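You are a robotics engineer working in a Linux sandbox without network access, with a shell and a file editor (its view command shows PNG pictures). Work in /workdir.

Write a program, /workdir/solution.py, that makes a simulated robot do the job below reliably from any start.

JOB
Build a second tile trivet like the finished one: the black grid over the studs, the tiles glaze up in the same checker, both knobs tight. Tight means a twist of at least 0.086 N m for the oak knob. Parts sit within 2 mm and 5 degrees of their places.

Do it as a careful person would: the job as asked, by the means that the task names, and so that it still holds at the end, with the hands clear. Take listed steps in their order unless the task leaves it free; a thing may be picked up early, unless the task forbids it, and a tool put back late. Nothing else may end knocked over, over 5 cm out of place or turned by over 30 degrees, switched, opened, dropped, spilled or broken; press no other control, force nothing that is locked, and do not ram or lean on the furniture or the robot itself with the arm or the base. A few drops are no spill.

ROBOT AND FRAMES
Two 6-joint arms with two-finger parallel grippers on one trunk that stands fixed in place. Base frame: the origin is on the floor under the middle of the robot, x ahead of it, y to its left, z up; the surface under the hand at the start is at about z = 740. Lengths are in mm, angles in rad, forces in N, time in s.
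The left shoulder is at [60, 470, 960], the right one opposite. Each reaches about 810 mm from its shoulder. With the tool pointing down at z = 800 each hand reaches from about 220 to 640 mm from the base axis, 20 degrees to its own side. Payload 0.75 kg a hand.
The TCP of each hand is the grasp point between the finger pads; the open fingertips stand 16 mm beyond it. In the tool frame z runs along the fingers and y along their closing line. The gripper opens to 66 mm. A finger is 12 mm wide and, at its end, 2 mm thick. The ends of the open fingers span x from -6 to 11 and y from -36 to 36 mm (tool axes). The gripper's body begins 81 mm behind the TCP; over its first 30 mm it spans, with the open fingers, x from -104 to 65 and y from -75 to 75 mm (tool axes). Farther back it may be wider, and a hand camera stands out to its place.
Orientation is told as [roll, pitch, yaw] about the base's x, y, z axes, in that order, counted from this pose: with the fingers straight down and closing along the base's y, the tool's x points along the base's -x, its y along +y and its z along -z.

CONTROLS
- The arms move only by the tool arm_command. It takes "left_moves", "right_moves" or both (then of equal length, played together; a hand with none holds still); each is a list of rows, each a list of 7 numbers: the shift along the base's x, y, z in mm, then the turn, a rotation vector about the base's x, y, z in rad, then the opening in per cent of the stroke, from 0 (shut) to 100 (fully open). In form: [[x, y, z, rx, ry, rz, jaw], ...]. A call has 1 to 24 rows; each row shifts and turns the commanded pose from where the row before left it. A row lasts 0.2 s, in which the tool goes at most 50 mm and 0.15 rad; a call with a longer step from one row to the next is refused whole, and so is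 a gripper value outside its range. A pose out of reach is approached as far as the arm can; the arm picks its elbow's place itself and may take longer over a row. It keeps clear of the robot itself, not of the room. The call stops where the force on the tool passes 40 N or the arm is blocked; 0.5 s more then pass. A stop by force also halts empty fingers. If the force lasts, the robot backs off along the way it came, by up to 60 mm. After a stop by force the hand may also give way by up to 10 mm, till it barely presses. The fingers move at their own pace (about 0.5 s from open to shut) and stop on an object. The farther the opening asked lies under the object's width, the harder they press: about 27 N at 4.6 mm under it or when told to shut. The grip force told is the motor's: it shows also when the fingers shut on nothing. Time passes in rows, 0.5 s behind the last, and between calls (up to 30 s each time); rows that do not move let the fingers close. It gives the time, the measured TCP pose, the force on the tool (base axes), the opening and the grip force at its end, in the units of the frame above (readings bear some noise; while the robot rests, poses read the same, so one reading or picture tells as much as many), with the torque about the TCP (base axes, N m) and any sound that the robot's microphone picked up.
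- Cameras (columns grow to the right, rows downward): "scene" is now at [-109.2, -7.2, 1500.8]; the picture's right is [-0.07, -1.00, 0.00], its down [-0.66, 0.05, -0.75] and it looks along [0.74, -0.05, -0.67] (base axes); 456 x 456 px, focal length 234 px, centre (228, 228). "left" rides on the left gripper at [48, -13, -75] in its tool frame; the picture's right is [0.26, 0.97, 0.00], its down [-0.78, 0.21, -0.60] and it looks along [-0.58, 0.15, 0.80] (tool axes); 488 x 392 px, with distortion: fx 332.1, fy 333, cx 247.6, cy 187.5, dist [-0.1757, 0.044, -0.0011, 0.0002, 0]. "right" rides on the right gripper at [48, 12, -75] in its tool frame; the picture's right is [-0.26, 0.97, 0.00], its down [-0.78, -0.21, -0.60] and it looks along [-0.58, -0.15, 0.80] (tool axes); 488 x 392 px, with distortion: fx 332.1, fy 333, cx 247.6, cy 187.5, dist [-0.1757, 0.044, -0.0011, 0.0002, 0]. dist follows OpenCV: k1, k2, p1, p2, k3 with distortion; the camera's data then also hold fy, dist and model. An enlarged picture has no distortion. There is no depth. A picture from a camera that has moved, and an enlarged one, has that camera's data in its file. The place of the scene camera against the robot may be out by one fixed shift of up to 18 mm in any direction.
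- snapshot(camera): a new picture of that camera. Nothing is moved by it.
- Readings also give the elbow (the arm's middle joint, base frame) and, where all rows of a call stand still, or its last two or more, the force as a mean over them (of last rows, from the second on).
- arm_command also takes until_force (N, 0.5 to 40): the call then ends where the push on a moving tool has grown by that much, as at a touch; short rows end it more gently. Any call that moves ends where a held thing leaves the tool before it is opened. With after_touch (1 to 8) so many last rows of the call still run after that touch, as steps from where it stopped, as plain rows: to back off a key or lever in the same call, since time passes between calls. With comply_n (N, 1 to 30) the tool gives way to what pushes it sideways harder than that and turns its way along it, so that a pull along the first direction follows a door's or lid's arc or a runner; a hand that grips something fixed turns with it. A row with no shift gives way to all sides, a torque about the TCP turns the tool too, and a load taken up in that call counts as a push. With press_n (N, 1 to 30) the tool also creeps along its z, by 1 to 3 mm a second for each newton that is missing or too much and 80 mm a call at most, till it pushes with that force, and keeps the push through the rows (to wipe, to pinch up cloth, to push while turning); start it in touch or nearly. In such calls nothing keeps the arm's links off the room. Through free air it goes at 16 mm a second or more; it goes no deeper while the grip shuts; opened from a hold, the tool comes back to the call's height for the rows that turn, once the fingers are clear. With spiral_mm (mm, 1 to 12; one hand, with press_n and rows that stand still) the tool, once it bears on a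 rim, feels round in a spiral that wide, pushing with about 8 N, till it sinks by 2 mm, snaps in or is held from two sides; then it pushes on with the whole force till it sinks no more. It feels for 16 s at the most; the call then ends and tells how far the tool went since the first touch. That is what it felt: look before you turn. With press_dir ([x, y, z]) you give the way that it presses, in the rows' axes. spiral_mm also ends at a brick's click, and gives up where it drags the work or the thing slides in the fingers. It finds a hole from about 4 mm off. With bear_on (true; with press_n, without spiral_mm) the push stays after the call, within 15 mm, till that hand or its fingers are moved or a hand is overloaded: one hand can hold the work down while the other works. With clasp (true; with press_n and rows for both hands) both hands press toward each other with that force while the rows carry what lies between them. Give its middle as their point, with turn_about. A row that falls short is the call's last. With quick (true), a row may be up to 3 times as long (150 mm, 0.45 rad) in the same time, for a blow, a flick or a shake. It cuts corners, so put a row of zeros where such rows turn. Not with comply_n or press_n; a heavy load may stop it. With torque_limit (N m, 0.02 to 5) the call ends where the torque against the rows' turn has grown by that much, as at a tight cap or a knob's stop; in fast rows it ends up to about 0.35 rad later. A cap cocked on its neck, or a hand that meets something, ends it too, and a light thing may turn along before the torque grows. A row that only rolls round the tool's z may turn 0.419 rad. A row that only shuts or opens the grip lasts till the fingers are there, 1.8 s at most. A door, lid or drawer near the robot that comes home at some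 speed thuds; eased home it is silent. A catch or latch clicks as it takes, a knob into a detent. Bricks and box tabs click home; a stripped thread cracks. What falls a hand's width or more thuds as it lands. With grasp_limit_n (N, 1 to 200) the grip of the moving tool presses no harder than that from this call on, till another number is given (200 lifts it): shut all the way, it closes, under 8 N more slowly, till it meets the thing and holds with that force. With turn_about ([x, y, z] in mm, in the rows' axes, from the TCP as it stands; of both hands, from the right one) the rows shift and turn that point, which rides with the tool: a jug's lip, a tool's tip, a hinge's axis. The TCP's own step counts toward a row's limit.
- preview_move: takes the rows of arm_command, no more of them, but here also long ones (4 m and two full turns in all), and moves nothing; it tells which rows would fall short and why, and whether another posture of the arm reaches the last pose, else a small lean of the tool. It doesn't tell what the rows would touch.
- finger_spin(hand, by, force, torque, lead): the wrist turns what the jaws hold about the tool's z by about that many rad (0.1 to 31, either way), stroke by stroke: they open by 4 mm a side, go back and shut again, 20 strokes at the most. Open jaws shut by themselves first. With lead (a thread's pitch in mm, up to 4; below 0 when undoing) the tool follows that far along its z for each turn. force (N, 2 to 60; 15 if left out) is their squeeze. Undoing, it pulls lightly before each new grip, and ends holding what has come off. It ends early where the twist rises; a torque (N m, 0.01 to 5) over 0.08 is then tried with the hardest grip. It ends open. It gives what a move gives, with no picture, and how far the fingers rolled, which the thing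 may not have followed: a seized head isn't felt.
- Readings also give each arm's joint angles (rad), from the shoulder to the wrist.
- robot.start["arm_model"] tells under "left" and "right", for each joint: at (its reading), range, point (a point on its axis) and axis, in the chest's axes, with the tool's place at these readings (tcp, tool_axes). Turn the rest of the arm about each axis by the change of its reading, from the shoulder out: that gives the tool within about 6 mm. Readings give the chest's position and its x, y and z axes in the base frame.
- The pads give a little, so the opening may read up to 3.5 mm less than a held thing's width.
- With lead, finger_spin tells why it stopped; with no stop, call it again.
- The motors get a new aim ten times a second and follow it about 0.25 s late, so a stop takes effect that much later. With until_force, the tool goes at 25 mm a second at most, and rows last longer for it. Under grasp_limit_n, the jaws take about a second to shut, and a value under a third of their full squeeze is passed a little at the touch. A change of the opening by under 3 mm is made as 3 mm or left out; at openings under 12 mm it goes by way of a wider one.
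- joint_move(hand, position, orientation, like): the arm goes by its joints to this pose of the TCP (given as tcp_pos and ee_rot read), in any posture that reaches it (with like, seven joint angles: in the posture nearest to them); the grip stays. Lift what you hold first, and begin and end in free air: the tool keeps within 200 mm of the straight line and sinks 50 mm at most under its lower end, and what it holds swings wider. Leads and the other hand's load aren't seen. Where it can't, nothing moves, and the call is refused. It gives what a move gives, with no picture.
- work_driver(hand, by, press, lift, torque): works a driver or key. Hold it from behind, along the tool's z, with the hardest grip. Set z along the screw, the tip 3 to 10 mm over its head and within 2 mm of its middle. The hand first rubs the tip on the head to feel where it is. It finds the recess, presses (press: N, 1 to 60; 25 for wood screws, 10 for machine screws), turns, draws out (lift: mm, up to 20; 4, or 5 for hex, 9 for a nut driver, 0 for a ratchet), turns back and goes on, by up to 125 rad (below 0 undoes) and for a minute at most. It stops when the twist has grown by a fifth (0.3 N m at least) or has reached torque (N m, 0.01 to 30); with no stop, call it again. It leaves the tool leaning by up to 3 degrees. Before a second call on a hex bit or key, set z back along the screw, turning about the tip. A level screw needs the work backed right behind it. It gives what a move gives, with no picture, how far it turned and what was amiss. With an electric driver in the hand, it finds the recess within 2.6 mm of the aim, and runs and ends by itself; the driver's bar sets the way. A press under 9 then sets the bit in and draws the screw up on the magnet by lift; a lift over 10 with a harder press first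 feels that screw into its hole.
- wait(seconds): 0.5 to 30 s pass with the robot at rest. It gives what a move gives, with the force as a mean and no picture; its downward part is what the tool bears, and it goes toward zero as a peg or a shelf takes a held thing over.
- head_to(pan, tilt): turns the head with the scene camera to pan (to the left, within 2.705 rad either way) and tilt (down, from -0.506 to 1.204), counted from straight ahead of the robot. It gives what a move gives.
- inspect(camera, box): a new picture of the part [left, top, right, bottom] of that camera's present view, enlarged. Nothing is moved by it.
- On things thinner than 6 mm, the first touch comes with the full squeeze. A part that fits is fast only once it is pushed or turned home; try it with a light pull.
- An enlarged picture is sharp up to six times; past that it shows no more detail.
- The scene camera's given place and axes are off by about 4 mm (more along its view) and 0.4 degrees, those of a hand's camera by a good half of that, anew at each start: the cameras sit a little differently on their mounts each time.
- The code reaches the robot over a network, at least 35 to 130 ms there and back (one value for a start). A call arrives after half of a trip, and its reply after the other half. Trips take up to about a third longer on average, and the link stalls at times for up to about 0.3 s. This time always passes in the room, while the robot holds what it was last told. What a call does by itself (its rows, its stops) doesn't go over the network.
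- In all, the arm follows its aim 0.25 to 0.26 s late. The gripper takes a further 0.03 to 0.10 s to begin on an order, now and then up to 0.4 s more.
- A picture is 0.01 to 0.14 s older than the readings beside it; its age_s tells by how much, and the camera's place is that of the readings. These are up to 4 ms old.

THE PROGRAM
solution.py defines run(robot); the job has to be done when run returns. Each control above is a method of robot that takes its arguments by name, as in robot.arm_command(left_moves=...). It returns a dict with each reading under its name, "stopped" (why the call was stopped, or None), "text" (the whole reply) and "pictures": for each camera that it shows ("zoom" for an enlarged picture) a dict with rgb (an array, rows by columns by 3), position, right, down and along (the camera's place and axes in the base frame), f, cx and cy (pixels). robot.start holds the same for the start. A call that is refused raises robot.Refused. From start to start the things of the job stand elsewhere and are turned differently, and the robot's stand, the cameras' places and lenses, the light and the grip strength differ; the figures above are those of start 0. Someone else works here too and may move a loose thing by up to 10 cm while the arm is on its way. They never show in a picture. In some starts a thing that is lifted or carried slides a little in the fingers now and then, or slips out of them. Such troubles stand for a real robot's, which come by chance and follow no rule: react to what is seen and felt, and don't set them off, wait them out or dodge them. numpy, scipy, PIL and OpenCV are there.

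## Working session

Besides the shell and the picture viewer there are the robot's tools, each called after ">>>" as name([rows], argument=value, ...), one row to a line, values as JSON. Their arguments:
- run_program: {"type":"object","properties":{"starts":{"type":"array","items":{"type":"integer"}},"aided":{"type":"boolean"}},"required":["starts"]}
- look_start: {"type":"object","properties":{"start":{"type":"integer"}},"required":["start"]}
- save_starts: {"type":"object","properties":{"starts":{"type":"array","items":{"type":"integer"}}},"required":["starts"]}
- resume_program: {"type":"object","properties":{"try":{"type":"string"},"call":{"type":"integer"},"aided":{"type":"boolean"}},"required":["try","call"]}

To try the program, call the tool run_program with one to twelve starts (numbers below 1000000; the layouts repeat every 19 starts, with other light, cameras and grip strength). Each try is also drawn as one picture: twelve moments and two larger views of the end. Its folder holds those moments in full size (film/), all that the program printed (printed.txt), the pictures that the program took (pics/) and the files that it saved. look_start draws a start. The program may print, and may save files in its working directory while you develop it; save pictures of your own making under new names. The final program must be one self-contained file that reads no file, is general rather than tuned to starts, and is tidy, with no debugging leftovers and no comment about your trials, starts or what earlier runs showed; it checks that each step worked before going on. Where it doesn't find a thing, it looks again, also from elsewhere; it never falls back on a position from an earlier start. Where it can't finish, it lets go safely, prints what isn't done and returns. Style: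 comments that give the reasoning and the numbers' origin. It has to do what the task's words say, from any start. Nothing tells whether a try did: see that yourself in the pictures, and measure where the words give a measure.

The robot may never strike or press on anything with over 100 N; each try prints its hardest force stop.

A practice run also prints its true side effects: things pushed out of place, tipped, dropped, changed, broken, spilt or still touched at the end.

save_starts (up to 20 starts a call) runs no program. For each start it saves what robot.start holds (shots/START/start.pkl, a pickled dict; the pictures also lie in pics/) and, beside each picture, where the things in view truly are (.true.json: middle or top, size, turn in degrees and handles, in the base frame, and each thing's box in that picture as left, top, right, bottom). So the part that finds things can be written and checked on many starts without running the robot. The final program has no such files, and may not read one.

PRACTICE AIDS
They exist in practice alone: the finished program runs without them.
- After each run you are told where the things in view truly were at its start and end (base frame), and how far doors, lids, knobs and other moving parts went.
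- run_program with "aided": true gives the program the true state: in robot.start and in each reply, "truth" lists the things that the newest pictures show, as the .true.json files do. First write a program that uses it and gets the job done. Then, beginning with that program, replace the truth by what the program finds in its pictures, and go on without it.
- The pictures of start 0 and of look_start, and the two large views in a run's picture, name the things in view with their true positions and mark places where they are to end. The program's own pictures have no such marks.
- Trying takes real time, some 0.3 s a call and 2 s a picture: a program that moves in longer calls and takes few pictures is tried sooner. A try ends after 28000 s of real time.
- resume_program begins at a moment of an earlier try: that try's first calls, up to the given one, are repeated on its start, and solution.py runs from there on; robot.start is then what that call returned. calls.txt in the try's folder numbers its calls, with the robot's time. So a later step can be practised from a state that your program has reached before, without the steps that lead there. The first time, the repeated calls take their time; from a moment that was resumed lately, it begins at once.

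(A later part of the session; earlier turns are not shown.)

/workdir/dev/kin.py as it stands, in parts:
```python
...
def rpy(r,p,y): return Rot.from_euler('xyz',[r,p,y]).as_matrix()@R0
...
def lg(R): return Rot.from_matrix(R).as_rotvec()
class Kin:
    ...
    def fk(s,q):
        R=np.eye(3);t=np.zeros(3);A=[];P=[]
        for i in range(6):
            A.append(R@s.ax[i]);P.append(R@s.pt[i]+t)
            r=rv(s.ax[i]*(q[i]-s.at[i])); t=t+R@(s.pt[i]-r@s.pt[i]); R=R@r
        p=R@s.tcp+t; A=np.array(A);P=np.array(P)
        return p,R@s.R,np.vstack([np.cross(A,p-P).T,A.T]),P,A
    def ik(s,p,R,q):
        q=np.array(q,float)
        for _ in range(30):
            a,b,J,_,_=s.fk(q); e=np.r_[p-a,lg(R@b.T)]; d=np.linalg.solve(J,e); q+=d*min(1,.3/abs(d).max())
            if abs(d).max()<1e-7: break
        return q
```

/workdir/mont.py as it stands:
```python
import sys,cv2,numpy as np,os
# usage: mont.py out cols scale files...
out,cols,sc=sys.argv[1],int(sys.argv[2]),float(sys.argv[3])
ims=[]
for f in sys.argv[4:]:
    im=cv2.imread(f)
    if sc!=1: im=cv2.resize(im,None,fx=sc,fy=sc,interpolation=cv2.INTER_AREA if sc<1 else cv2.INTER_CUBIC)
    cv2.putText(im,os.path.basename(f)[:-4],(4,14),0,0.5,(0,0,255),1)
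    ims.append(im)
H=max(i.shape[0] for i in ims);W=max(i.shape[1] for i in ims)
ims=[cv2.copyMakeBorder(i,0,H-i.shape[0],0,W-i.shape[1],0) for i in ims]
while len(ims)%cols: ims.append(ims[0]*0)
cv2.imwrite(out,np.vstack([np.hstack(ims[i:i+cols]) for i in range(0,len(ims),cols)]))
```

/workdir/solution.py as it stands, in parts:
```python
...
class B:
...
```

```bash
cd /workdir; cat > m7.py <<'E'
import sys,glob; sys.path.insert(0,'dev')
from vis0 import *
from kin import *
np.set_printoptions(suppress=True,linewidth=200)
J=[0,1,3,4,5,6]; rows=[]
for f in sorted(glob.glob('runs/008_*/log.pkl')):
    L=pickle.load(open(f,'rb')); st=L[0]['start']
    for h in('left','right'):
        K=Kin(st,h); prev=None
        for l in L:
            if l['tag']=='mv' and l['h']==h:
                r=l['read']; q=np.array(r[h+'_joint angles'])[J]
                qm=K.ik(np.array(r[h+'_tcp_pos']),rpy(*r[h+'_ee_rot']),q); qc=K.ik(*l['cmd'],q)
                p,R,Jm,P,A=K.fk(qm)
                if prev is not None:
                    # direction at the end of the straight move
                    tw=np.r_[l['cmd'][0]-prev[0],lg(l['cmd'][1]@prev[1].T)]; v=np.linalg.solve(Jm,tw)
                    pts=[P[2],P[4],p-R[:,2]*110+R[:,0]*-20]; m=[1.2,1.0,0.8]; first=[2,4,6]
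                    tau=np.array([sum(mm*9.8*np.cross(x-P[i],[0,0,-1])@A[i]/1000 for x,mm,f_ in zip(pts,m,first) if i<f_) for i in range(6)])
                    rows.append((f,h,1000*(qc-qm),v,qm-prev[2],tau))
                prev=(*l['cmd'],qm)
for h in('left','right'):
  for i in range(6):
    for sg in(1,-1):
        S=[r for r in rows if r[1]==h and sg*r[3][i]>.05 and sg*r[4][i]>.03]
        e=np.array([r[2][i] for r in S]); t=np.array([r[5][i] for r in S])
        a=np.polyfit(t,e,1) if t.std()>.01 else [0,e.mean()]
        print(h,i,sg,len(S),'e',np.percentile(e,[5,25,50,75,95]).round(1),'slope %.2f off %.1f'%tuple(a),'res %.1f'%np.std(e-np.polyval(a,t)),'tau',t.min().round(1),t.max().round(1))
E
python3 m7.py;  python3 mont.py v/a.png 5 0.8 $(ls runs/008_start5/pics/*.png | grep -v 000_ )
```

```text
left 0 1 40 e [-22.1  -2.6  -0.5   5.6  45. ] slope 0.00 off 3.6 res 19.4 tau 0.0 0.0
left 0 -1 51 e [-11.3  -2.9   1.1   9.3  81.4] slope 0.00 off 12.6 res 37.8 tau 0.0 0.0
left 1 1 74 e [-12.5  -5.2  -0.4  13.1 132.9] slope -0.92 off 27.4 res 50.1 tau 5.9 13.8
left 1 -1 45 e [-37.8 -26.5 -12.5  20.2 129.7] slope 5.06 off -29.8 res 59.2 tau 3.3 13.4
left 2 1 59 e [-253.2  -78.2  -10.5    3.1   10. ] slope -34.67 off 103.6 res 96.1 tau 3.3 5.4
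left 2 -1 58 e [-284.4  -57.1  -23.7  -16.6   -1.5] slope 18.48 off -148.7 res 87.6 tau 3.9 5.5
left 3 1 35 e [-36.1   0.9   6.5   9.7  56.3] slope 314.96 off 0.8 res 53.3 tau -0.2 0.2
left 3 -1 52 e [-31.9 -10.8  -5.1  -2.6  60.2] slope 341.42 off -19.2 res 68.1 tau -0.1 0.3
left 4 1 54 e [-15.1   2.3  10.2  29.5 151. ] slope 88.13 off 18.7 res 50.3 tau -0.1 0.3
left 4 -1 71 e [-17.3  -8.4   0.7  20.9 148.2] slope -55.79 off 31.8 res 52.2 tau -0.1 0.4
left 5 1 54 e [-264.4  -14.9   -0.3    5.4   13.2] slope 0.00 off -44.9 res 123.4 tau -0.0 0.0
left 5 -1 52 e [-190.1  -11.8   -6.5   -2.5   18.2] slope 0.00 off -35.0 res 93.3 tau -0.0 0.0
right 0 1 33 e [-8.5 -1.7  1.2  3.5  7.7] slope 0.00 off 0.3 res 5.0 tau 0.0 0.0
right 0 -1 41 e [-8.5 -4.3 -1.6  3.4 46.6] slope 0.00 off 2.8 res 15.4 tau 0.0 0.0
right 1 1 69 e [-12.6  -6.7  -2.9   2.8  27. ] slope -1.35 off 12.5 res 12.7 tau 4.2 13.8
right 1 -1 23 e [-30.5 -26.  -23.7 -17.2  41.6] slope 6.30 off -55.2 res 26.9 tau 3.7 13.3
right 2 1 42 e [-48.4  -6.9   1.3   7.4  14.6] slope -30.89 off 128.0 res 40.0 tau 3.5 5.4
right 2 -1 45 e [-47.8 -22.8 -16.3 -13.4  -2.9] slope -1.77 off -11.0 res 15.3 tau 4.0 5.5
right 3 1 31 e [ 1.1  3.7  5.5  7.4 10.1] slope -4.54 off 5.6 res 3.4 tau -0.1 0.1
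right 3 -1 24 e [-8.1 -6.6 -4.8 -3.2  0.1] slope 9.31 off -4.6 res 2.6 tau -0.1 0.1
right 4 1 29 e [-4.2 -0.   5.6  9.5 14.8] slope -6.28 off 5.2 res 6.1 tau -0.1 0.2
right 4 -1 57 e [-19.1 -10.5  -7.1  -3.8   2.1] slope 6.19 off -6.2 res 16.5 tau -0.1 0.2
right 5 1 37 e [-9.1  1.7  5.3  8.  10. ] slope 0.00 off 4.0 res 6.5 tau -0.0 0.0
right 5 -1 50 e [-13.1  -8.6  -4.4  -0.7  17.1] slope 0.00 off -2.7 res 9.9 tau -0.0 0.0
```

View /workdir/v/a.png

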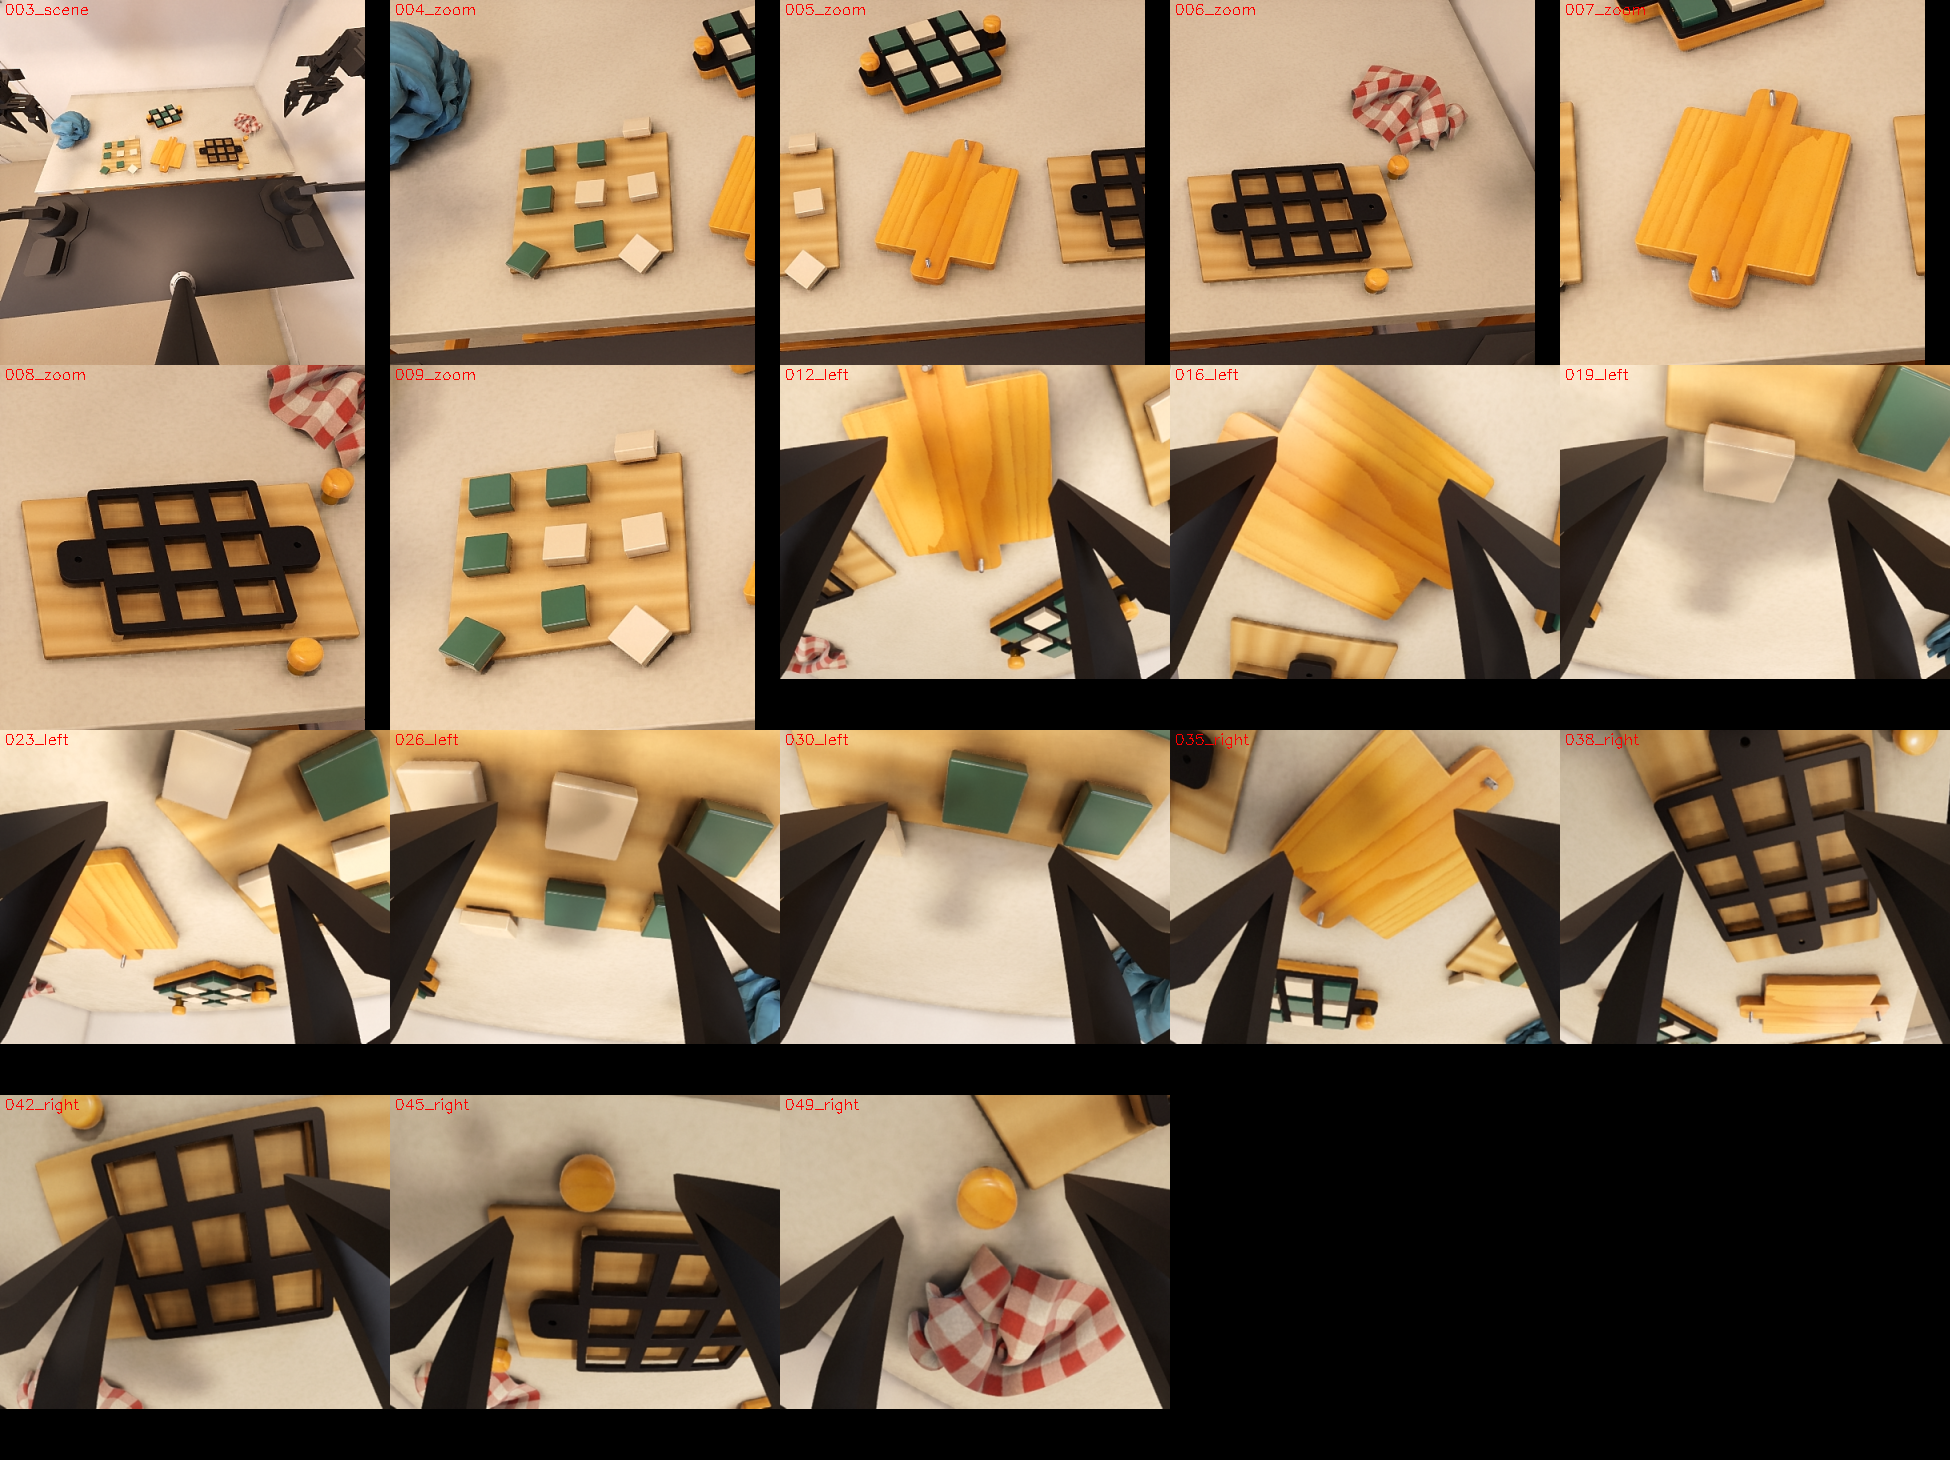

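```bash
cd /workdir; cat >> m7.py <<'E'
print()
for r in rows:
    if r[0] in('runs/008_start56/log.pkl','runs/008_start7/log.pkl'): print(r[0][9:16],r[1],r[2].round(0),np.sign(r[3]*(abs(r[3])>.02)).astype(int),r[5][1:3].round(1))
E
python3 m7.py | tail -n +26
```

```text
start56 left [ -5.   6. -35.  -5.  15. -11.] [ 1  1 -1 -1  1 -1] [11.5  5.3]
start56 left [ -5. -32.  -1.   1.  -9.  -1.] [ 1 -1  1  1 -1  0] [11.1  5.1]
start56 left [   7.    1.  -22.  -29.   36. -127.] [ 1  1 -1 -1  1 -1] [13.8  5.1]
start56 left [  -0.   55. -186.  -35.  121. -129.] [ 0 -1  1 -1 -1  1] [13.2  5.2]
start56 left [  -3.   13.  -89.   22.   89. -123.] [-1 -1  1  1 -1  1] [9.9 4.5]
start56 left [  -2.   46. -122.   12.  107. -125.] [ 0  1 -1 -1  1 -1] [10.8  4.4]
start56 left [   7.   18.  -63.   -2.   77. -109.] [-1 -1  1  1  1 -1] [7.1 4.2]
start56 left [   9.   41.  -87.   -3.   75. -103.] [ 1  1 -1 -1 -1  1] [7.8 3.9]
start56 left [ -22.   28.  -91.   60.   67. -197.] [ 1  1 -1 -1  1  1] [7.7 4.1]
start56 left [ -15.   33.  -96.   65.   75. -186.] [-1  1 -1  1 -1 -1] [8.4 3.9]
start56 left [   8.   21.  -94.   29.   90. -130.] [-1 -1 -1  1  0 -1] [8.1 4.3]
start56 left [   5.   31. -111.   61.  101. -171.] [ 1  1 -1 -1 -1  1] [8.5 4. ]
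start56 left [ 25.  55. -78.   1.  51. -95.] [-1 -1 -1  1  1 -1] [3.3 5.4]
start56 right [ -1.  -7. -15.   0.   0.  -3.] [ 1  1 -1  1  1 -1] [11.9  5.4]
start56 right [ -4. -17.  15.  -2. -10. -10.] [ 0  0  1 -1 -1 -1] [11.9  5.3]
start56 right [ -5. -19.  -7.   4.   7.  -9.] [-1 -1  1 -1 -1 -1] [5.6 4.7]
start56 right [ -1.  -9. -14.   2.   6.  -1.] [ 1  1 -1  1 -1 -1] [6.6 4.4]
start56 right [  1.  -8. -13.   4.   8.   7.] [ 1  1 -1  1  1  1] [7.9 4.5]
start56 right [ -8. -14.  14.   1.  -8.  -9.] [-1  1  1  0 -1 -1] [8.2 4.4]
start56 right [-17. -11.   9.  11. -16. -26.] [-1 -1  1  1 -1 -1] [3.7 4. ]
start56 right [-12.  11.   3.  -5. -17. -10.] [ 1  1  1 -1 -1  1] [4.2 3.4]
start56 right [-10.   1. -25.   5.   9.  -9.] [ 1  1 -1  0  1  1] [8.3 4.4]
start56 right [-2. -2.  0.  4. -5.  4.] [ 0  1  1  1 -1  1] [8.5 4.1]
start7/ left [ -1.  -6. -15.  -1.  -0.  -2.] [ 1  1 -1  0  1 -1] [10.7  5.3]
start7/ left [-1. -5. -4.  2.  9. -8.] [0 1 1 0 0 0] [10.8  5.2]
start7/ left [  5.  16. -52. -15.  32. -29.] [ 1  1 -1 -1  1 -1] [13.7  5.1]
start7/ left [  7. -20. -32.  -9.  18. -30.] [-1 -1  1  0 -1 -1] [13.4  5.2]
start7/ left [ -6. -13. -17.   7.  12. -27.] [-1 -1  1 -1 -1  1] [6.1 4.1]
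start7/ left [  6.  14. -28.   2.  20. -20.] [ 1  1  1 -1 -1  1] [6.3 3.7]
start7/ left [ 11.   8. -35. -31.  19.  24.] [-1  1 -1  1  1 -1] [6.9 3.9]
start7/ left [ 11.   3. -27. -48.   2.  34.] [ 1  1  0  1 -1  1] [7.5 3.4]
start7/ left [  1.  -6. -32.  -2.  29. -14.] [-1  1 -1 -1  1  1] [8.1 4.2]
start7/ left [ 11.   2. -12. -13.  10.   2.] [ 1  1  1 -1 -1  1] [8.1 3.8]
start7/ left [ 17. -15. -17.  -8.  30.  -6.] [ 1 -1  1  1  1 -1] [5.4 4. ]
start7/ left [ 14.  -2. -13. -25.  18.  15.] [ 0  1  1 -1 -1  1] [4.8 3.4]
start7/ left [  4.  15. -29.  -2.  17. -13.] [-1  1 -1  0  1  1] [3.6 5.4]
start7/ right [ -2.  -5. -20.  -6.   0.  -2.] [ 1  1 -1 -1  1 -1] [12.8  5.4]
start7/ right [  1. -22.  10.   1.  -8.  -1.] [-1  1 -1  1  1 -1] [13.8  5.4]
start7/ right [  3. -29.   9.  -2.  -5.  -0.] [-1 -1  1 -1 -1 -1] [7.1 4.8]
start7/ right [ -2.  -1.  -7.   8. -11.  -3.] [-1  1 -1  1 -1 -1] [7.7 4.6]
start7/ right [  2. -11.  -6.   4.  -0.   8.] [ 1  1 -1  1  1  1] [9.6 4.7]
start7/ right [ -3. -21.   7.   5.  -5.   0.] [-1  0  1  1 -1  1] [9.5 4.5]
start7/ right [ -2. -25.  14.  -4. -11.   7.] [-1 -1  1 -1 -1  1] [6.2 4.2]
start7/ right [  5.  -9.  16.  -6. -16.   6.] [-1  1  1 -1 -1 -1] [5.9 3.8]
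start7/ right [ 0. -6. -8. -6. -5.  4.] [-1  1 -1 -1  1 -1] [8.5 4.4]
start7/ right [  4. -10.  -7.   7.  -8.   4.] [-1  1 -1  1  0 -1] [9.1 4.1]
```

```bash
cd /workdir; cat > dev/a_geom.py <<'E'
import cv2
import numpy as np
from scipy.spatial.transform import Rotation

# ---------------------------------------------------------------- geometry
# Poses are 4x4 matrices in mm; a twist is [shift, rotation vector].

UP = np.array([0.0, 0.0, 1.0])
FINGERS_DOWN = np.diag([-1.0, 1.0, -1.0])   # the tool's axes at roll = pitch = yaw = 0


def rot(vector):
    return Rotation.from_rotvec(vector).as_matrix()


def rotvec(matrix):
    return Rotation.from_matrix(matrix).as_rotvec()


def pose(position=(0, 0, 0), axes=None):
    T = np.eye(4)
    T[:3, 3] = position
    if axes is not None:
        T[:3, :3] = axes
    return T


def flat_pose(x, y, z, yaw):
    return pose((x, y, z), rot(UP * yaw))


def inv(T):
    return pose(-T[:3, :3].T @ T[:3, 3], T[:3, :3].T)


def apply(T, points):
    return np.asarray(points, float) @ T[:3, :3].T + T[:3, 3]


def nudged(T, twist):
    """T shifted, and turned about its own origin, by a twist in the outer axes."""
    return pose(T[:3, 3] + twist[:3], rot(twist[3:]) @ T[:3, :3])


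def raised(T, height):
    return pose(T[:3, 3] + UP * height, T[:3, :3])


def twist_between(A, B):
    """The twist that nudges A into B."""
    return np.r_[B[:3, 3] - A[:3, 3], rotvec(B[:3, :3] @ A[:3, :3].T)]


def yaw_of(T):
    return np.arctan2(T[1, 0], T[0, 0])


def tilt_of(T):
    return np.arccos(np.clip(T[2, 2], -1, 1))


def wrap(angle, period=2 * np.pi):
    return (angle + period / 2) % period - period / 2


def norm(v):
    return np.linalg.norm(v, axis=-1)


def unit(v):
    return v / np.maximum(norm(v), 1e-9)[..., None]


def skew(v):
    return np.cross(np.eye(3), v)


def square_up(axes):
    """The rotation nearest to axes that were told with few decimals."""
    u, _, vt = np.linalg.svd(axes)
    return u @ vt


E
cat > dev/e5.py <<'E'
import pickle
JOINTS=[0,1,3,4,5,6]
class Arm:
    def __init__(s,robot,h):
        s.robot=robot; s.h=h; st=robot.start; m=st['arm_model'][h]; c=np.array(st['chest position'])
        s.at=np.array(m['at'])[JOINTS]; s.pt=np.array(m['point'])[JOINTS]+c; s.ax=unit(np.array(m['axis'])[JOINTS])
        s.home=pose(np.array(m['tcp'])+c,square_up(np.array(m['tool_axes']).T)); s.jaw=100
        s.read(st); s.u=s.q.copy()
        s.band=np.array([[0,-11,-4,0,0,0],[3,10,10,5,6,5]]).T/1000.
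        s.cov=np.tile(np.diag([8.,3.])**2*1e-6,(6,1,1))
    def fk(s,q):
        T=np.eye(4);A=[];P=[]
        for a,p,d in zip(s.ax,s.pt,q-s.at):
            A.append(T[:3,:3]@a);P.append(apply(T,p)); r=rot(a*d); T=T@pose(p-r@p,r)
        T=T@s.home; A=np.array(A)
        return T,np.vstack([np.cross(A,T[:3,3]-P).T,A.T])
    def ik(s,T,q):
        q=np.array(q,float)
        for _ in range(40):
            A,J=s.fk(q); d=np.linalg.solve(J,twist_between(A,T)); q+=d*min(1,.3/max(abs(d).max(),1e-12))
            if abs(d).max()<1e-6: return q
        raise Exception('ik')
    def read(s,r):
        s.last=r; h=s.h
        s.T=pose(r[h+'_tcp_pos'],Rotation.from_euler('xyz',r[h+'_ee_rot']).as_matrix()@FINGERS_DOWN)
        s.q=s.ik(s.T,np.array(r[h+'_joint angles'])[JOINTS])
    def jm(s,T):
        s.read(s.robot.joint_move(hand=s.h,position=T[:3,3].tolist(),orientation=Rotation.from_matrix(T[:3,:3]@FINGERS_DOWN).as_euler('xyz').tolist()))
        s.u=s.ik(T,s.q)
    def move(s,T,step=40,relax=False,hold=0):
        tw=twist_between(s.T,T); n=int(np.ceil(max(norm(tw[:3])/step,norm(tw[3:])/.11,1)))
        q=s.q; us=[]; sg=np.zeros(6)
        for k in range(1,n+1):
            qn=s.ik(nudged(s.T,tw*k/n),q); d=qn-q; sg=np.where(abs(d)>(0.0007 if n==1 else 0.0002),np.sign(d),sg)
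            off=s.band[:,0]+sg*s.band[:,1]
            if k==1: us.append(q+off)
            us.append(qn+off); q=qn
        uend=us[-1]; us+=[uend]*hold
        if relax: us+=[uend]*2+[q+s.band[:,0]]
        Ts=[s.fk(u)[0] for u in [s.u]+us]; rows=[twist_between(a,b).tolist()+[s.jaw] for a,b in zip(Ts,Ts[1:])]
        q0=s.q
        for i in range(0,len(rows),24): r=s.robot.arm_command(**{s.h+'_moves':rows[i:i+24]})
        s.read(r); s.u=us[-1]
        far=min(1,norm(s.q-q0)/.5)
        for i in range(6):
            s.cov[i]+=np.diag([.3**2+far*5**2,.1**2+far*1.5**2])*1e-6
            if sg[i]:
                H=np.array([1,sg[i]]); K=s.cov[i]@H/(H@s.cov[i]@H+1e-6); s.band[i]+=K*(q[i]-s.q[i]); s.cov[i]-=np.outer(K,H@s.cov[i])
        s.info=(sg,1000*(q-s.q))
        return twist_between(T,s.T)
def tool(p,yaw=0,tilt=0): return pose(p,rot(UP*yaw)@rot([0,-tilt,0])@FINGERS_DOWN)
def run(robot):
    np.set_printoptions(suppress=True,linewidth=200); rng=np.random.default_rng(1); log=[]
    A={h:Arm(robot,h) for h in('left','right')}
    A['right'].jm(tool([300,-450,1000])); a=A['left']; a.jm(tool([350,400,950]))
    for relax,hold in((False,0),(False,2),(True,0)):
      for P,yaw,tilt in(([400,300,820],0,0),([380,20,820],-1.57,.3)):
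        E=[]
        e=a.move(tool(P,yaw,tilt)); print('long',e[:3].round(1),a.info)
        for i in range(7):
            T=tool(P+rng.uniform(-4,4,3),yaw+rng.uniform(-.02,.02),tilt); es=[]
            for k in range(3): e=a.move(T,relax=relax,hold=hold); es.append(np.r_[e[:3],np.degrees(norm(e[3:]))]); log.append(dict(tag='c',mode=(relax,hold),k=k,e=e,info=a.info,band=a.band.copy()))
            E.append(es)
        T0=a.T; a.read(robot.wait(seconds=2))
        print(relax,hold,P,'rms',np.sqrt((np.array(E)**2).mean(0)).round(2).tolist(),'creep',twist_between(T0,a.T)[:3].round(1),'band',(a.band.T*1000).round(1).tolist())
    def snap(h,tag,box=None):
        q=robot.snapshot(camera=h) if box is None else robot.inspect(camera=h,box=box)
        log.append(dict(tag=tag,h=h,pic=list(q['pictures'].values())[0],T=A[h].T,w=A[h].last[h+'_width']))
    for h,y in(('left',1),('right',-1)):
        a=A[h]; T=tool([480,y*330,950],0,.5); a.move(T)
        for j in(100,60,20):
            a.jaw=j; a.move(T,hold=4); snap(h,'f')
        a.jaw=100
    a=A['right']; k=[t for t in robot.start['truth'] if 'knob' in t['name']]
    for t in k:
        X=np.array(t['centre']); T=tool(X+[0,0,75],0,.6); T[0,3]-=55; T[1,3]-=0
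        if T[0,3]<300: continue
        a.move(raised(T,50)); a.move(T); snap('right','k')
        p=log[-1]['pic']; d=X-p['position']; u=p['cx']+332*(d@p['right'])/(d@p['along']); v=p['cy']+332*(d@p['down'])/(d@p['along'])
        u=np.clip(u,82,400);v=np.clip(v,66,320); snap('right','kz',[int(u-81),int(v-65),int(u+81),int(v+65)])
    pickle.dump(log,open('log.pkl','wb'))
E
cat dev/a_geom.py dev/e5.py > solution.py
```

```text
(no output)
```

>>> run_program(starts=[15], aided=true)

```text
start 15: the program ran to its end; ended at 230 s after 162 calls; force stops 0; side effects: none; picture: runs/009_start15/film.png
truly, at the start (base frame, mm): bare oak plinth middle [472.0, 25.0, 758.0], turned 0.0 degrees; black tile grid middle [483.0, -294.0, 764.0], turned -102.0 degrees; green tile middle [426.0, 329.0, 756.0], turned -94.0 degrees; cream tile middle [426.0, 181.0, 756.0], turned -89.0 degrees; green tile middle [426.0, 255.0, 756.0], turned -87.0 degrees; cream tile middle [500.0, 181.0, 756.0], turned -86.0 degrees; green tile middle [500.0, 329.0, 756.0], turned -91.0 degrees; cream tile middle [500.0, 255.0, 756.0], turned -93.0 degrees; green tile middle [574.0, 255.0, 756.0], turned -90.0 degrees; cream tile middle [574.0, 181.0, 756.0], turned -92.0 degrees; green tile middle [589.0, 325.0, 756.0], turned 38.0 degrees; oak knob middle [369.0, -524.0, 756.0], turned 155.0 degrees; oak knob middle [526.0, -439.0, 765.0], turned -102.0 degrees; tile board middle [500.0, 255.0, 744.0], turned -90.0 degrees; grid board middle [483.0, -294.0, 750.0], turned -102.0 degrees
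truly, at the end (base frame, mm): bare oak plinth middle [472.0, 25.0, 758.0], turned 0.0 degrees; black tile grid middle [483.0, -294.0, 764.0], turned -102.0 degrees; green tile middle [426.0, 329.0, 756.0], turned -94.0 degrees; cream tile middle [426.0, 181.0, 756.0], turned -89.0 degrees; green tile middle [426.0, 255.0, 756.0], turned -87.0 degrees; cream tile middle [500.0, 181.0, 756.0], turned -86.0 degrees; green tile middle [500.0, 329.0, 756.0], turned -91.0 degrees; cream tile middle [500.0, 255.0, 756.0], turned -93.0 degrees; green tile middle [574.0, 255.0, 756.0], turned -90.0 degrees; cream tile middle [574.0, 181.0, 756.0], turned -92.0 degrees; green tile middle [589.0, 325.0, 756.0], turned 38.0 degrees; oak knob middle [369.0, -524.0, 756.0], turned 155.0 degrees; oak knob middle [526.0, -439.0, 765.0], turned -102.0 degrees; grid board middle [483.0, -294.0, 750.0], turned -102.0 degrees; tile board middle [500.0, 255.0, 744.0], turned -90.0 degrees; red napkin middle [669.0, -559.0, 758.0], its own corners [[664.0, -644.0, 741.0], [582.0, -525.0, 741.0], [612.0, -513.0, 741.0], [768.0, -526.0, 741.0]], 29% lying open
long [-0.1  0.3 -0.6] (array([ 1.,  1., -1., -1., -1.,  1.]), array([ 1.51848985, -2.56442277,  1.68464344, -2.37713073, -2.71219019,  7.11585288]))
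False 0 [400, 300, 820] rms [[0.71, 0.79, 0.69, 0.33], [0.75, 0.4, 0.54, 0.28], [0.97, 0.74, 0.24, 0.27]] creep [-0.2  0.1  0.1] band [[0.5, -17.4, -3.4, 1.6, -1.0, -1.3], [2.5, 11.4, 7.0, 2.9, 2.3, 2.4]]
long [-1.6  1.3 -1.9] (array([ 1.,  1., -1.,  1.,  1., -1.]), array([-1.49649543,  0.67659562, -7.34883034,  2.29477725,  2.14198484, -2.63713659]))
False 0 [380, 20, 820] rms [[0.77, 0.99, 1.51, 0.36], [0.87, 0.39, 0.7, 0.34], [0.45, 0.74, 0.5, 0.34]] creep [-0.4  0.3 -0.2] band [[-0.1, -19.7, -8.7, 0.9, 4.2, 3.0], [3.8, 16.2, 9.7, 3.0, 1.6, 5.4]]
long [-0.2  1.1  3.6] (array([-1., -1.,  1., -1.,  1.,  1.]), array([ 3.52969682, 13.01071449, -6.01141965, -3.00927637, -0.2907211 ,  0.55928352]))
False 2 [400, 300, 820] rms [[0.85, 0.9, 0.91, 0.35], [0.56, 0.32, 0.28, 0.38], [0.6, 0.43, 0.71, 0.38]] creep [0.  0.  0.1] band [[-0.9, -17.2, -5.2, -0.3, -0.8, 0.9], [2.3, 11.3, 6.7, 0.1, 2.0, 0.6]]
long [-0.5  1.8 -2.1] (array([ 1.,  1., -1.,  1.,  1., -1.]), array([ -1.51354517,   1.00965422,  -8.29954864,   9.5107683 ,   5.76228838, -13.92765716]))
False 2 [380, 20, 820] rms [[0.89, 0.96, 1.71, 0.43], [0.89, 0.92, 1.12, 0.32], [0.7, 1.01, 1.42, 0.27]] creep [-0.2  0.3 -0.1] band [[-1.4, -22.1, -8.1, 1.1, 3.2, -1.9], [3.2, 14.2, 5.3, 3.4, 2.1, 4.1]]
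long [ 2.  -0.3  4.1] (array([-1., -1.,  1., -1.,  1.,  1.]), array([ 0.48408082,  9.87719909,  1.4979547 ,  2.9842014 , -0.19126264,  0.50485937]))
True 0 [400, 300, 820] rms [[1.33, 0.6, 0.45, 0.36], [0.72, 0.48, 0.64, 0.3], [0.38, 0.46, 0.28, 0.24]] creep [0.  0.  0.2] band [[-1.8, -18.8, -4.3, 0.7, 1.8, -3.5], [3.2, 10.8, 8.0, 1.9, 2.9, 1.7]]
long [-2.6  1.7 -1.2] (array([ 1.,  1., -1.,  1.,  1., -1.]), array([ -2.65561055,   6.31695629, -15.87563697,   1.81900678,   7.98941491,   3.78834764]))
True 0 [380, 20, 820] rms [[1.09, 0.86, 0.94, 0.27], [0.65, 0.5, 0.76, 0.22], [0.48, 1.02, 1.02, 0.27]] creep [ 1.  -0.9  0. ] band [[-0.0, -23.1, -2.4, 1.3, -5.0, -0.4], [2.3, 14.4, 6.2, 0.5, 0.8, 0.3]]
```

```bash
cd /workdir; python3 - <<'E'
import pickle,numpy as np
np.set_printoptions(suppress=True,linewidth=220,formatter={'float':lambda x:'%5.1f'%x})
L=pickle.load(open('runs/009_start15/log.pkl','rb'))
C=[l for l in L if l['tag']=='c']
prev=C[20]['band']
for l in C[21:42]+C[105:126]:
    sg,r=l['info']; print(l['k'],''.join('-0+'[int(s)+1] for s in sg),'res',r,'e',1000*(prev[:,0]+sg*prev[:,1])+r,l['e'][:3]); prev=l['band']
E
python3 mont.py v/a.png 5 0.8 $(ls runs/009_start15/pics/*.png | grep -v 000_ )
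```

```text
0 --++-- res [ -0.5  -6.4   0.7   3.8  -0.8  -4.2] e [ -2.6 -35.2   4.3   8.4  -4.0  -7.9] [ -0.4   0.8  -3.4]
1 0-++-- res [  0.5  -4.2   1.5  -5.2  -1.3   5.0] e [ -0.6 -38.4  -0.1   4.3  -3.6  -4.3] [ -0.6  -0.2  -1.7]
2 0-+--+ res [  0.4  -0.6   1.1   2.6  -1.3   5.8] e [ -0.8 -37.5   0.5   2.9  -4.4   4.8] [  0.4   0.3  -0.1]
0 0+--0+ res [ -0.5  -2.0   6.3  -1.8  -3.4  -3.3] e [ -1.7  -9.9 -10.3   0.9  -4.1   1.0] [  0.2  -1.3   0.8]
1 0-+--- res [ -0.5  -0.6   1.2  -3.1  -3.1   6.9] e [ -1.6 -38.6   3.7  -1.8  -7.0  -0.7] [ -0.8  -0.3  -0.0]
2 00+--+ res [ -0.1  -0.5  -1.6  -0.8  -1.1   2.4] e [ -1.2 -24.6   1.7  -1.3  -7.5   5.8] [ -0.7   0.5  -0.8]
0 ++0++- res [  4.9   1.4  -1.1  -7.2   1.0   6.8] e [  6.4  -8.4  -5.5  -3.2   0.9   5.2] [  1.5   0.8   0.7]
1 ++--++ res [ -3.3   1.5  -1.6   5.2   1.5  -8.9] e [  2.6  -7.1 -12.9   1.7   2.2  -0.6] [ -0.9  -0.4   0.2]
2 -+-++- res [ -2.7   1.7  -2.5   5.4   4.0  -7.3] e [ -5.2  -6.0 -15.1   5.0   5.7  -7.1] [ -0.4  -0.3   0.1]
0 -+-++- res [  1.8   1.1  -5.5   1.5   3.4  -1.9] e [ -3.0  -5.8 -19.5   4.7   7.0  -6.3] [  0.4   1.6  -1.0]
1 ++-++- res [  0.9   0.4   0.2  -3.1  -3.4   4.0] e [  4.8  -5.8 -17.1   1.1   2.4  -1.5] [ -0.3   0.3   0.3]
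2 +00--+ res [ -0.1   0.2   0.5  -4.1   6.2   5.6] e [  4.5 -20.6  -9.0  -3.3   1.6   6.5] [  0.6  -1.4   0.7]
0 ++--++ res [ -0.1   1.7  -2.7  -1.0   0.4   3.7] e [  4.4  -4.3 -19.9  -3.2   5.4   8.6] [ -0.5   0.3   0.1]
1 0+--0+ res [ -0.5  -0.3  -0.6  -0.2   3.7  -0.0] e [  0.0  -5.0 -19.8  -3.1   6.7   7.6] [  0.2  -0.5  -0.2]
2 0000+0 res [ -0.1  -0.8  -0.0   2.2  -1.7  -6.0] e [  0.4 -20.6 -11.6   1.0   3.6  -2.0] [ -0.1   0.5  -0.6]
0 +-++-- res [ -0.4  -2.2   5.8  -0.1  -7.1  -0.5] e [  4.1 -36.9   2.1   0.6  -7.3  -0.2] [ -0.2  -0.5   0.3]
1 0-+0-0 res [ -0.1  -0.6   0.1   7.9   2.5 -10.4] e [  0.2 -37.2   1.4   6.7  -3.4  -6.8] [  1.1   0.5  -0.5]
2 000++- res [  0.1  -1.9   2.5   1.6  -6.7  -2.5] e [  0.4 -23.3  -5.6   2.2  -4.1  -2.6] [ -0.4   0.6  -0.6]
0 -+-+-- res [ -1.6   3.0  -1.4   5.7   9.0  -9.2] e [ -5.3  -2.8 -19.0   7.5   2.8 -11.1] [  1.2  -1.0   1.4]
1 -+-++- res [  1.9  -0.3   0.5  -2.5   5.3   8.4] e [ -3.2  -3.6 -18.3   3.5   7.0  -0.2] [  1.5  -0.4   0.3]
2 +00-++ res [ -0.8  -0.9   1.5  -2.5   0.2   3.9] e [  3.6 -20.6  -7.2  -2.6   5.9   9.1] [ -0.3  -0.8   0.1]
0 ++-++- res [  1.9  -5.8  14.1   3.5 -13.9  -5.6] e [  5.6  -9.3  -4.4   7.4  -8.1  -8.0] [  1.6  -0.2   0.5]
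1 +-++-- res [  0.0  -3.6   0.7  -1.9   0.3   0.2] e [  0.2 -32.0   0.3   5.1  -2.8  -5.5] [ -0.3  -0.0  -1.7]
2 0-0-00 res [ -0.4  -3.5   1.0   3.2  -1.9  -0.8] e [ -3.3 -35.2  -7.6   4.5  -2.1  -4.6] [ -0.2   0.6  -1.8]
0 --+--+ res [  4.3  -4.8   2.4  -2.8   0.4   4.2] e [ -1.8 -38.5   2.6   1.4  -2.5   2.2] [  1.8   0.9  -1.8]
1 +-+-0+ res [  2.2  -0.4  -3.0  -0.2   3.6  -1.2] e [  3.0 -37.2  -1.0   2.1   3.6   0.7] [  0.9   1.0  -1.0]
2 +0-0+- res [ -0.6  -0.4   6.5  -3.8  -2.8   2.4] e [  1.8 -23.6 -11.0  -0.3  -0.2  -2.9] [  0.3  -1.9   1.8]
0 ++--+0 res [ -1.2   1.5  -0.3  -1.0  -2.1  -1.7] e [  0.8  -8.0 -12.7   1.2  -1.8  -2.6] [ -0.9  -0.3   0.7]
1 -+0--- res [ -0.9   0.4  -0.8  -0.5  -2.9   2.5] e [ -3.4  -7.8  -6.4   0.9  -7.5  -1.0] [ -1.0   0.2  -0.1]
2 -0-0-+ res [ -1.5   0.8   0.5   0.1   1.5  -6.5] e [ -4.8 -21.3 -12.1   2.7  -5.3  -3.5] [ -0.3  -0.9   0.7]
0 --++-- res [ -0.3  -0.1  -0.6  -1.3   7.1   3.9] e [ -4.4 -36.3   1.1   2.7   1.2   0.6] [  0.6  -1.0   0.1]
1 000-++ res [  0.3  -0.0  -1.1  -0.3   1.0   3.9] e [ -1.7 -22.2  -6.8   0.2   4.0   4.1] [  0.0   0.2  -0.3]
2 00-0++ res [  0.4   0.9  -2.4  -1.7   1.8  -3.7] e [ -1.7 -21.2 -15.0  -0.1   5.5  -0.6] [ -0.2   0.2  -0.1]
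0 ++--++ res [  1.6   5.2  -4.2   3.5  -2.7  -4.1] e [  2.0  -2.8 -18.6   3.8   2.0  -3.1] [  0.3   1.8   1.3]
1 ++-+-- res [  0.9  -3.3   5.3   0.1  -5.2   1.1] e [  2.6  -6.9 -11.9   4.6  -6.1  -1.2] [  0.5  -0.0  -0.4]
2 +-+0-+ res [ -2.0  -1.9   3.0  -1.2  -2.2  -0.7] e [  0.3 -37.5   4.1   2.5  -7.0  -2.0] [ -0.9  -1.0  -0.2]
0 --+++- res [  1.9  -1.7   1.4   0.5   0.8  -2.5] e [ -2.1 -38.7   4.7   5.1   1.5  -4.2] [  1.2   0.4  -0.5]
1 +-+0+- res [  0.5   2.4  -4.1  -3.5  -0.8   1.0] e [  2.4 -35.8   0.1   0.6   0.4  -2.5] [ -0.9   0.7   0.1]
2 0+---+ res [  0.8  -3.3   4.1  -4.4   1.3   5.1] e [  0.7  -9.1 -10.4  -1.2  -4.6   2.6] [  0.7  -1.1  -0.3]
0 ++--++ res [  0.0  -0.8   3.9   2.3  -4.6  -1.5] e [  2.3  -9.0  -7.6   2.2  -3.4  -0.3] [  0.3  -0.1   0.5]
1 0-++-- res [  0.3   1.0  -2.3  -4.0   4.0   2.8] e [  0.3 -37.2   3.0   0.7  -3.3   0.5] [ -0.1  -0.4   0.1]
2 0+--++ res [  0.2  -0.2   0.8   0.5  -4.6  -1.6] e [  0.2  -8.7  -8.4   1.0  -5.7  -0.7] [ -0.4   0.5  -0.1]
```

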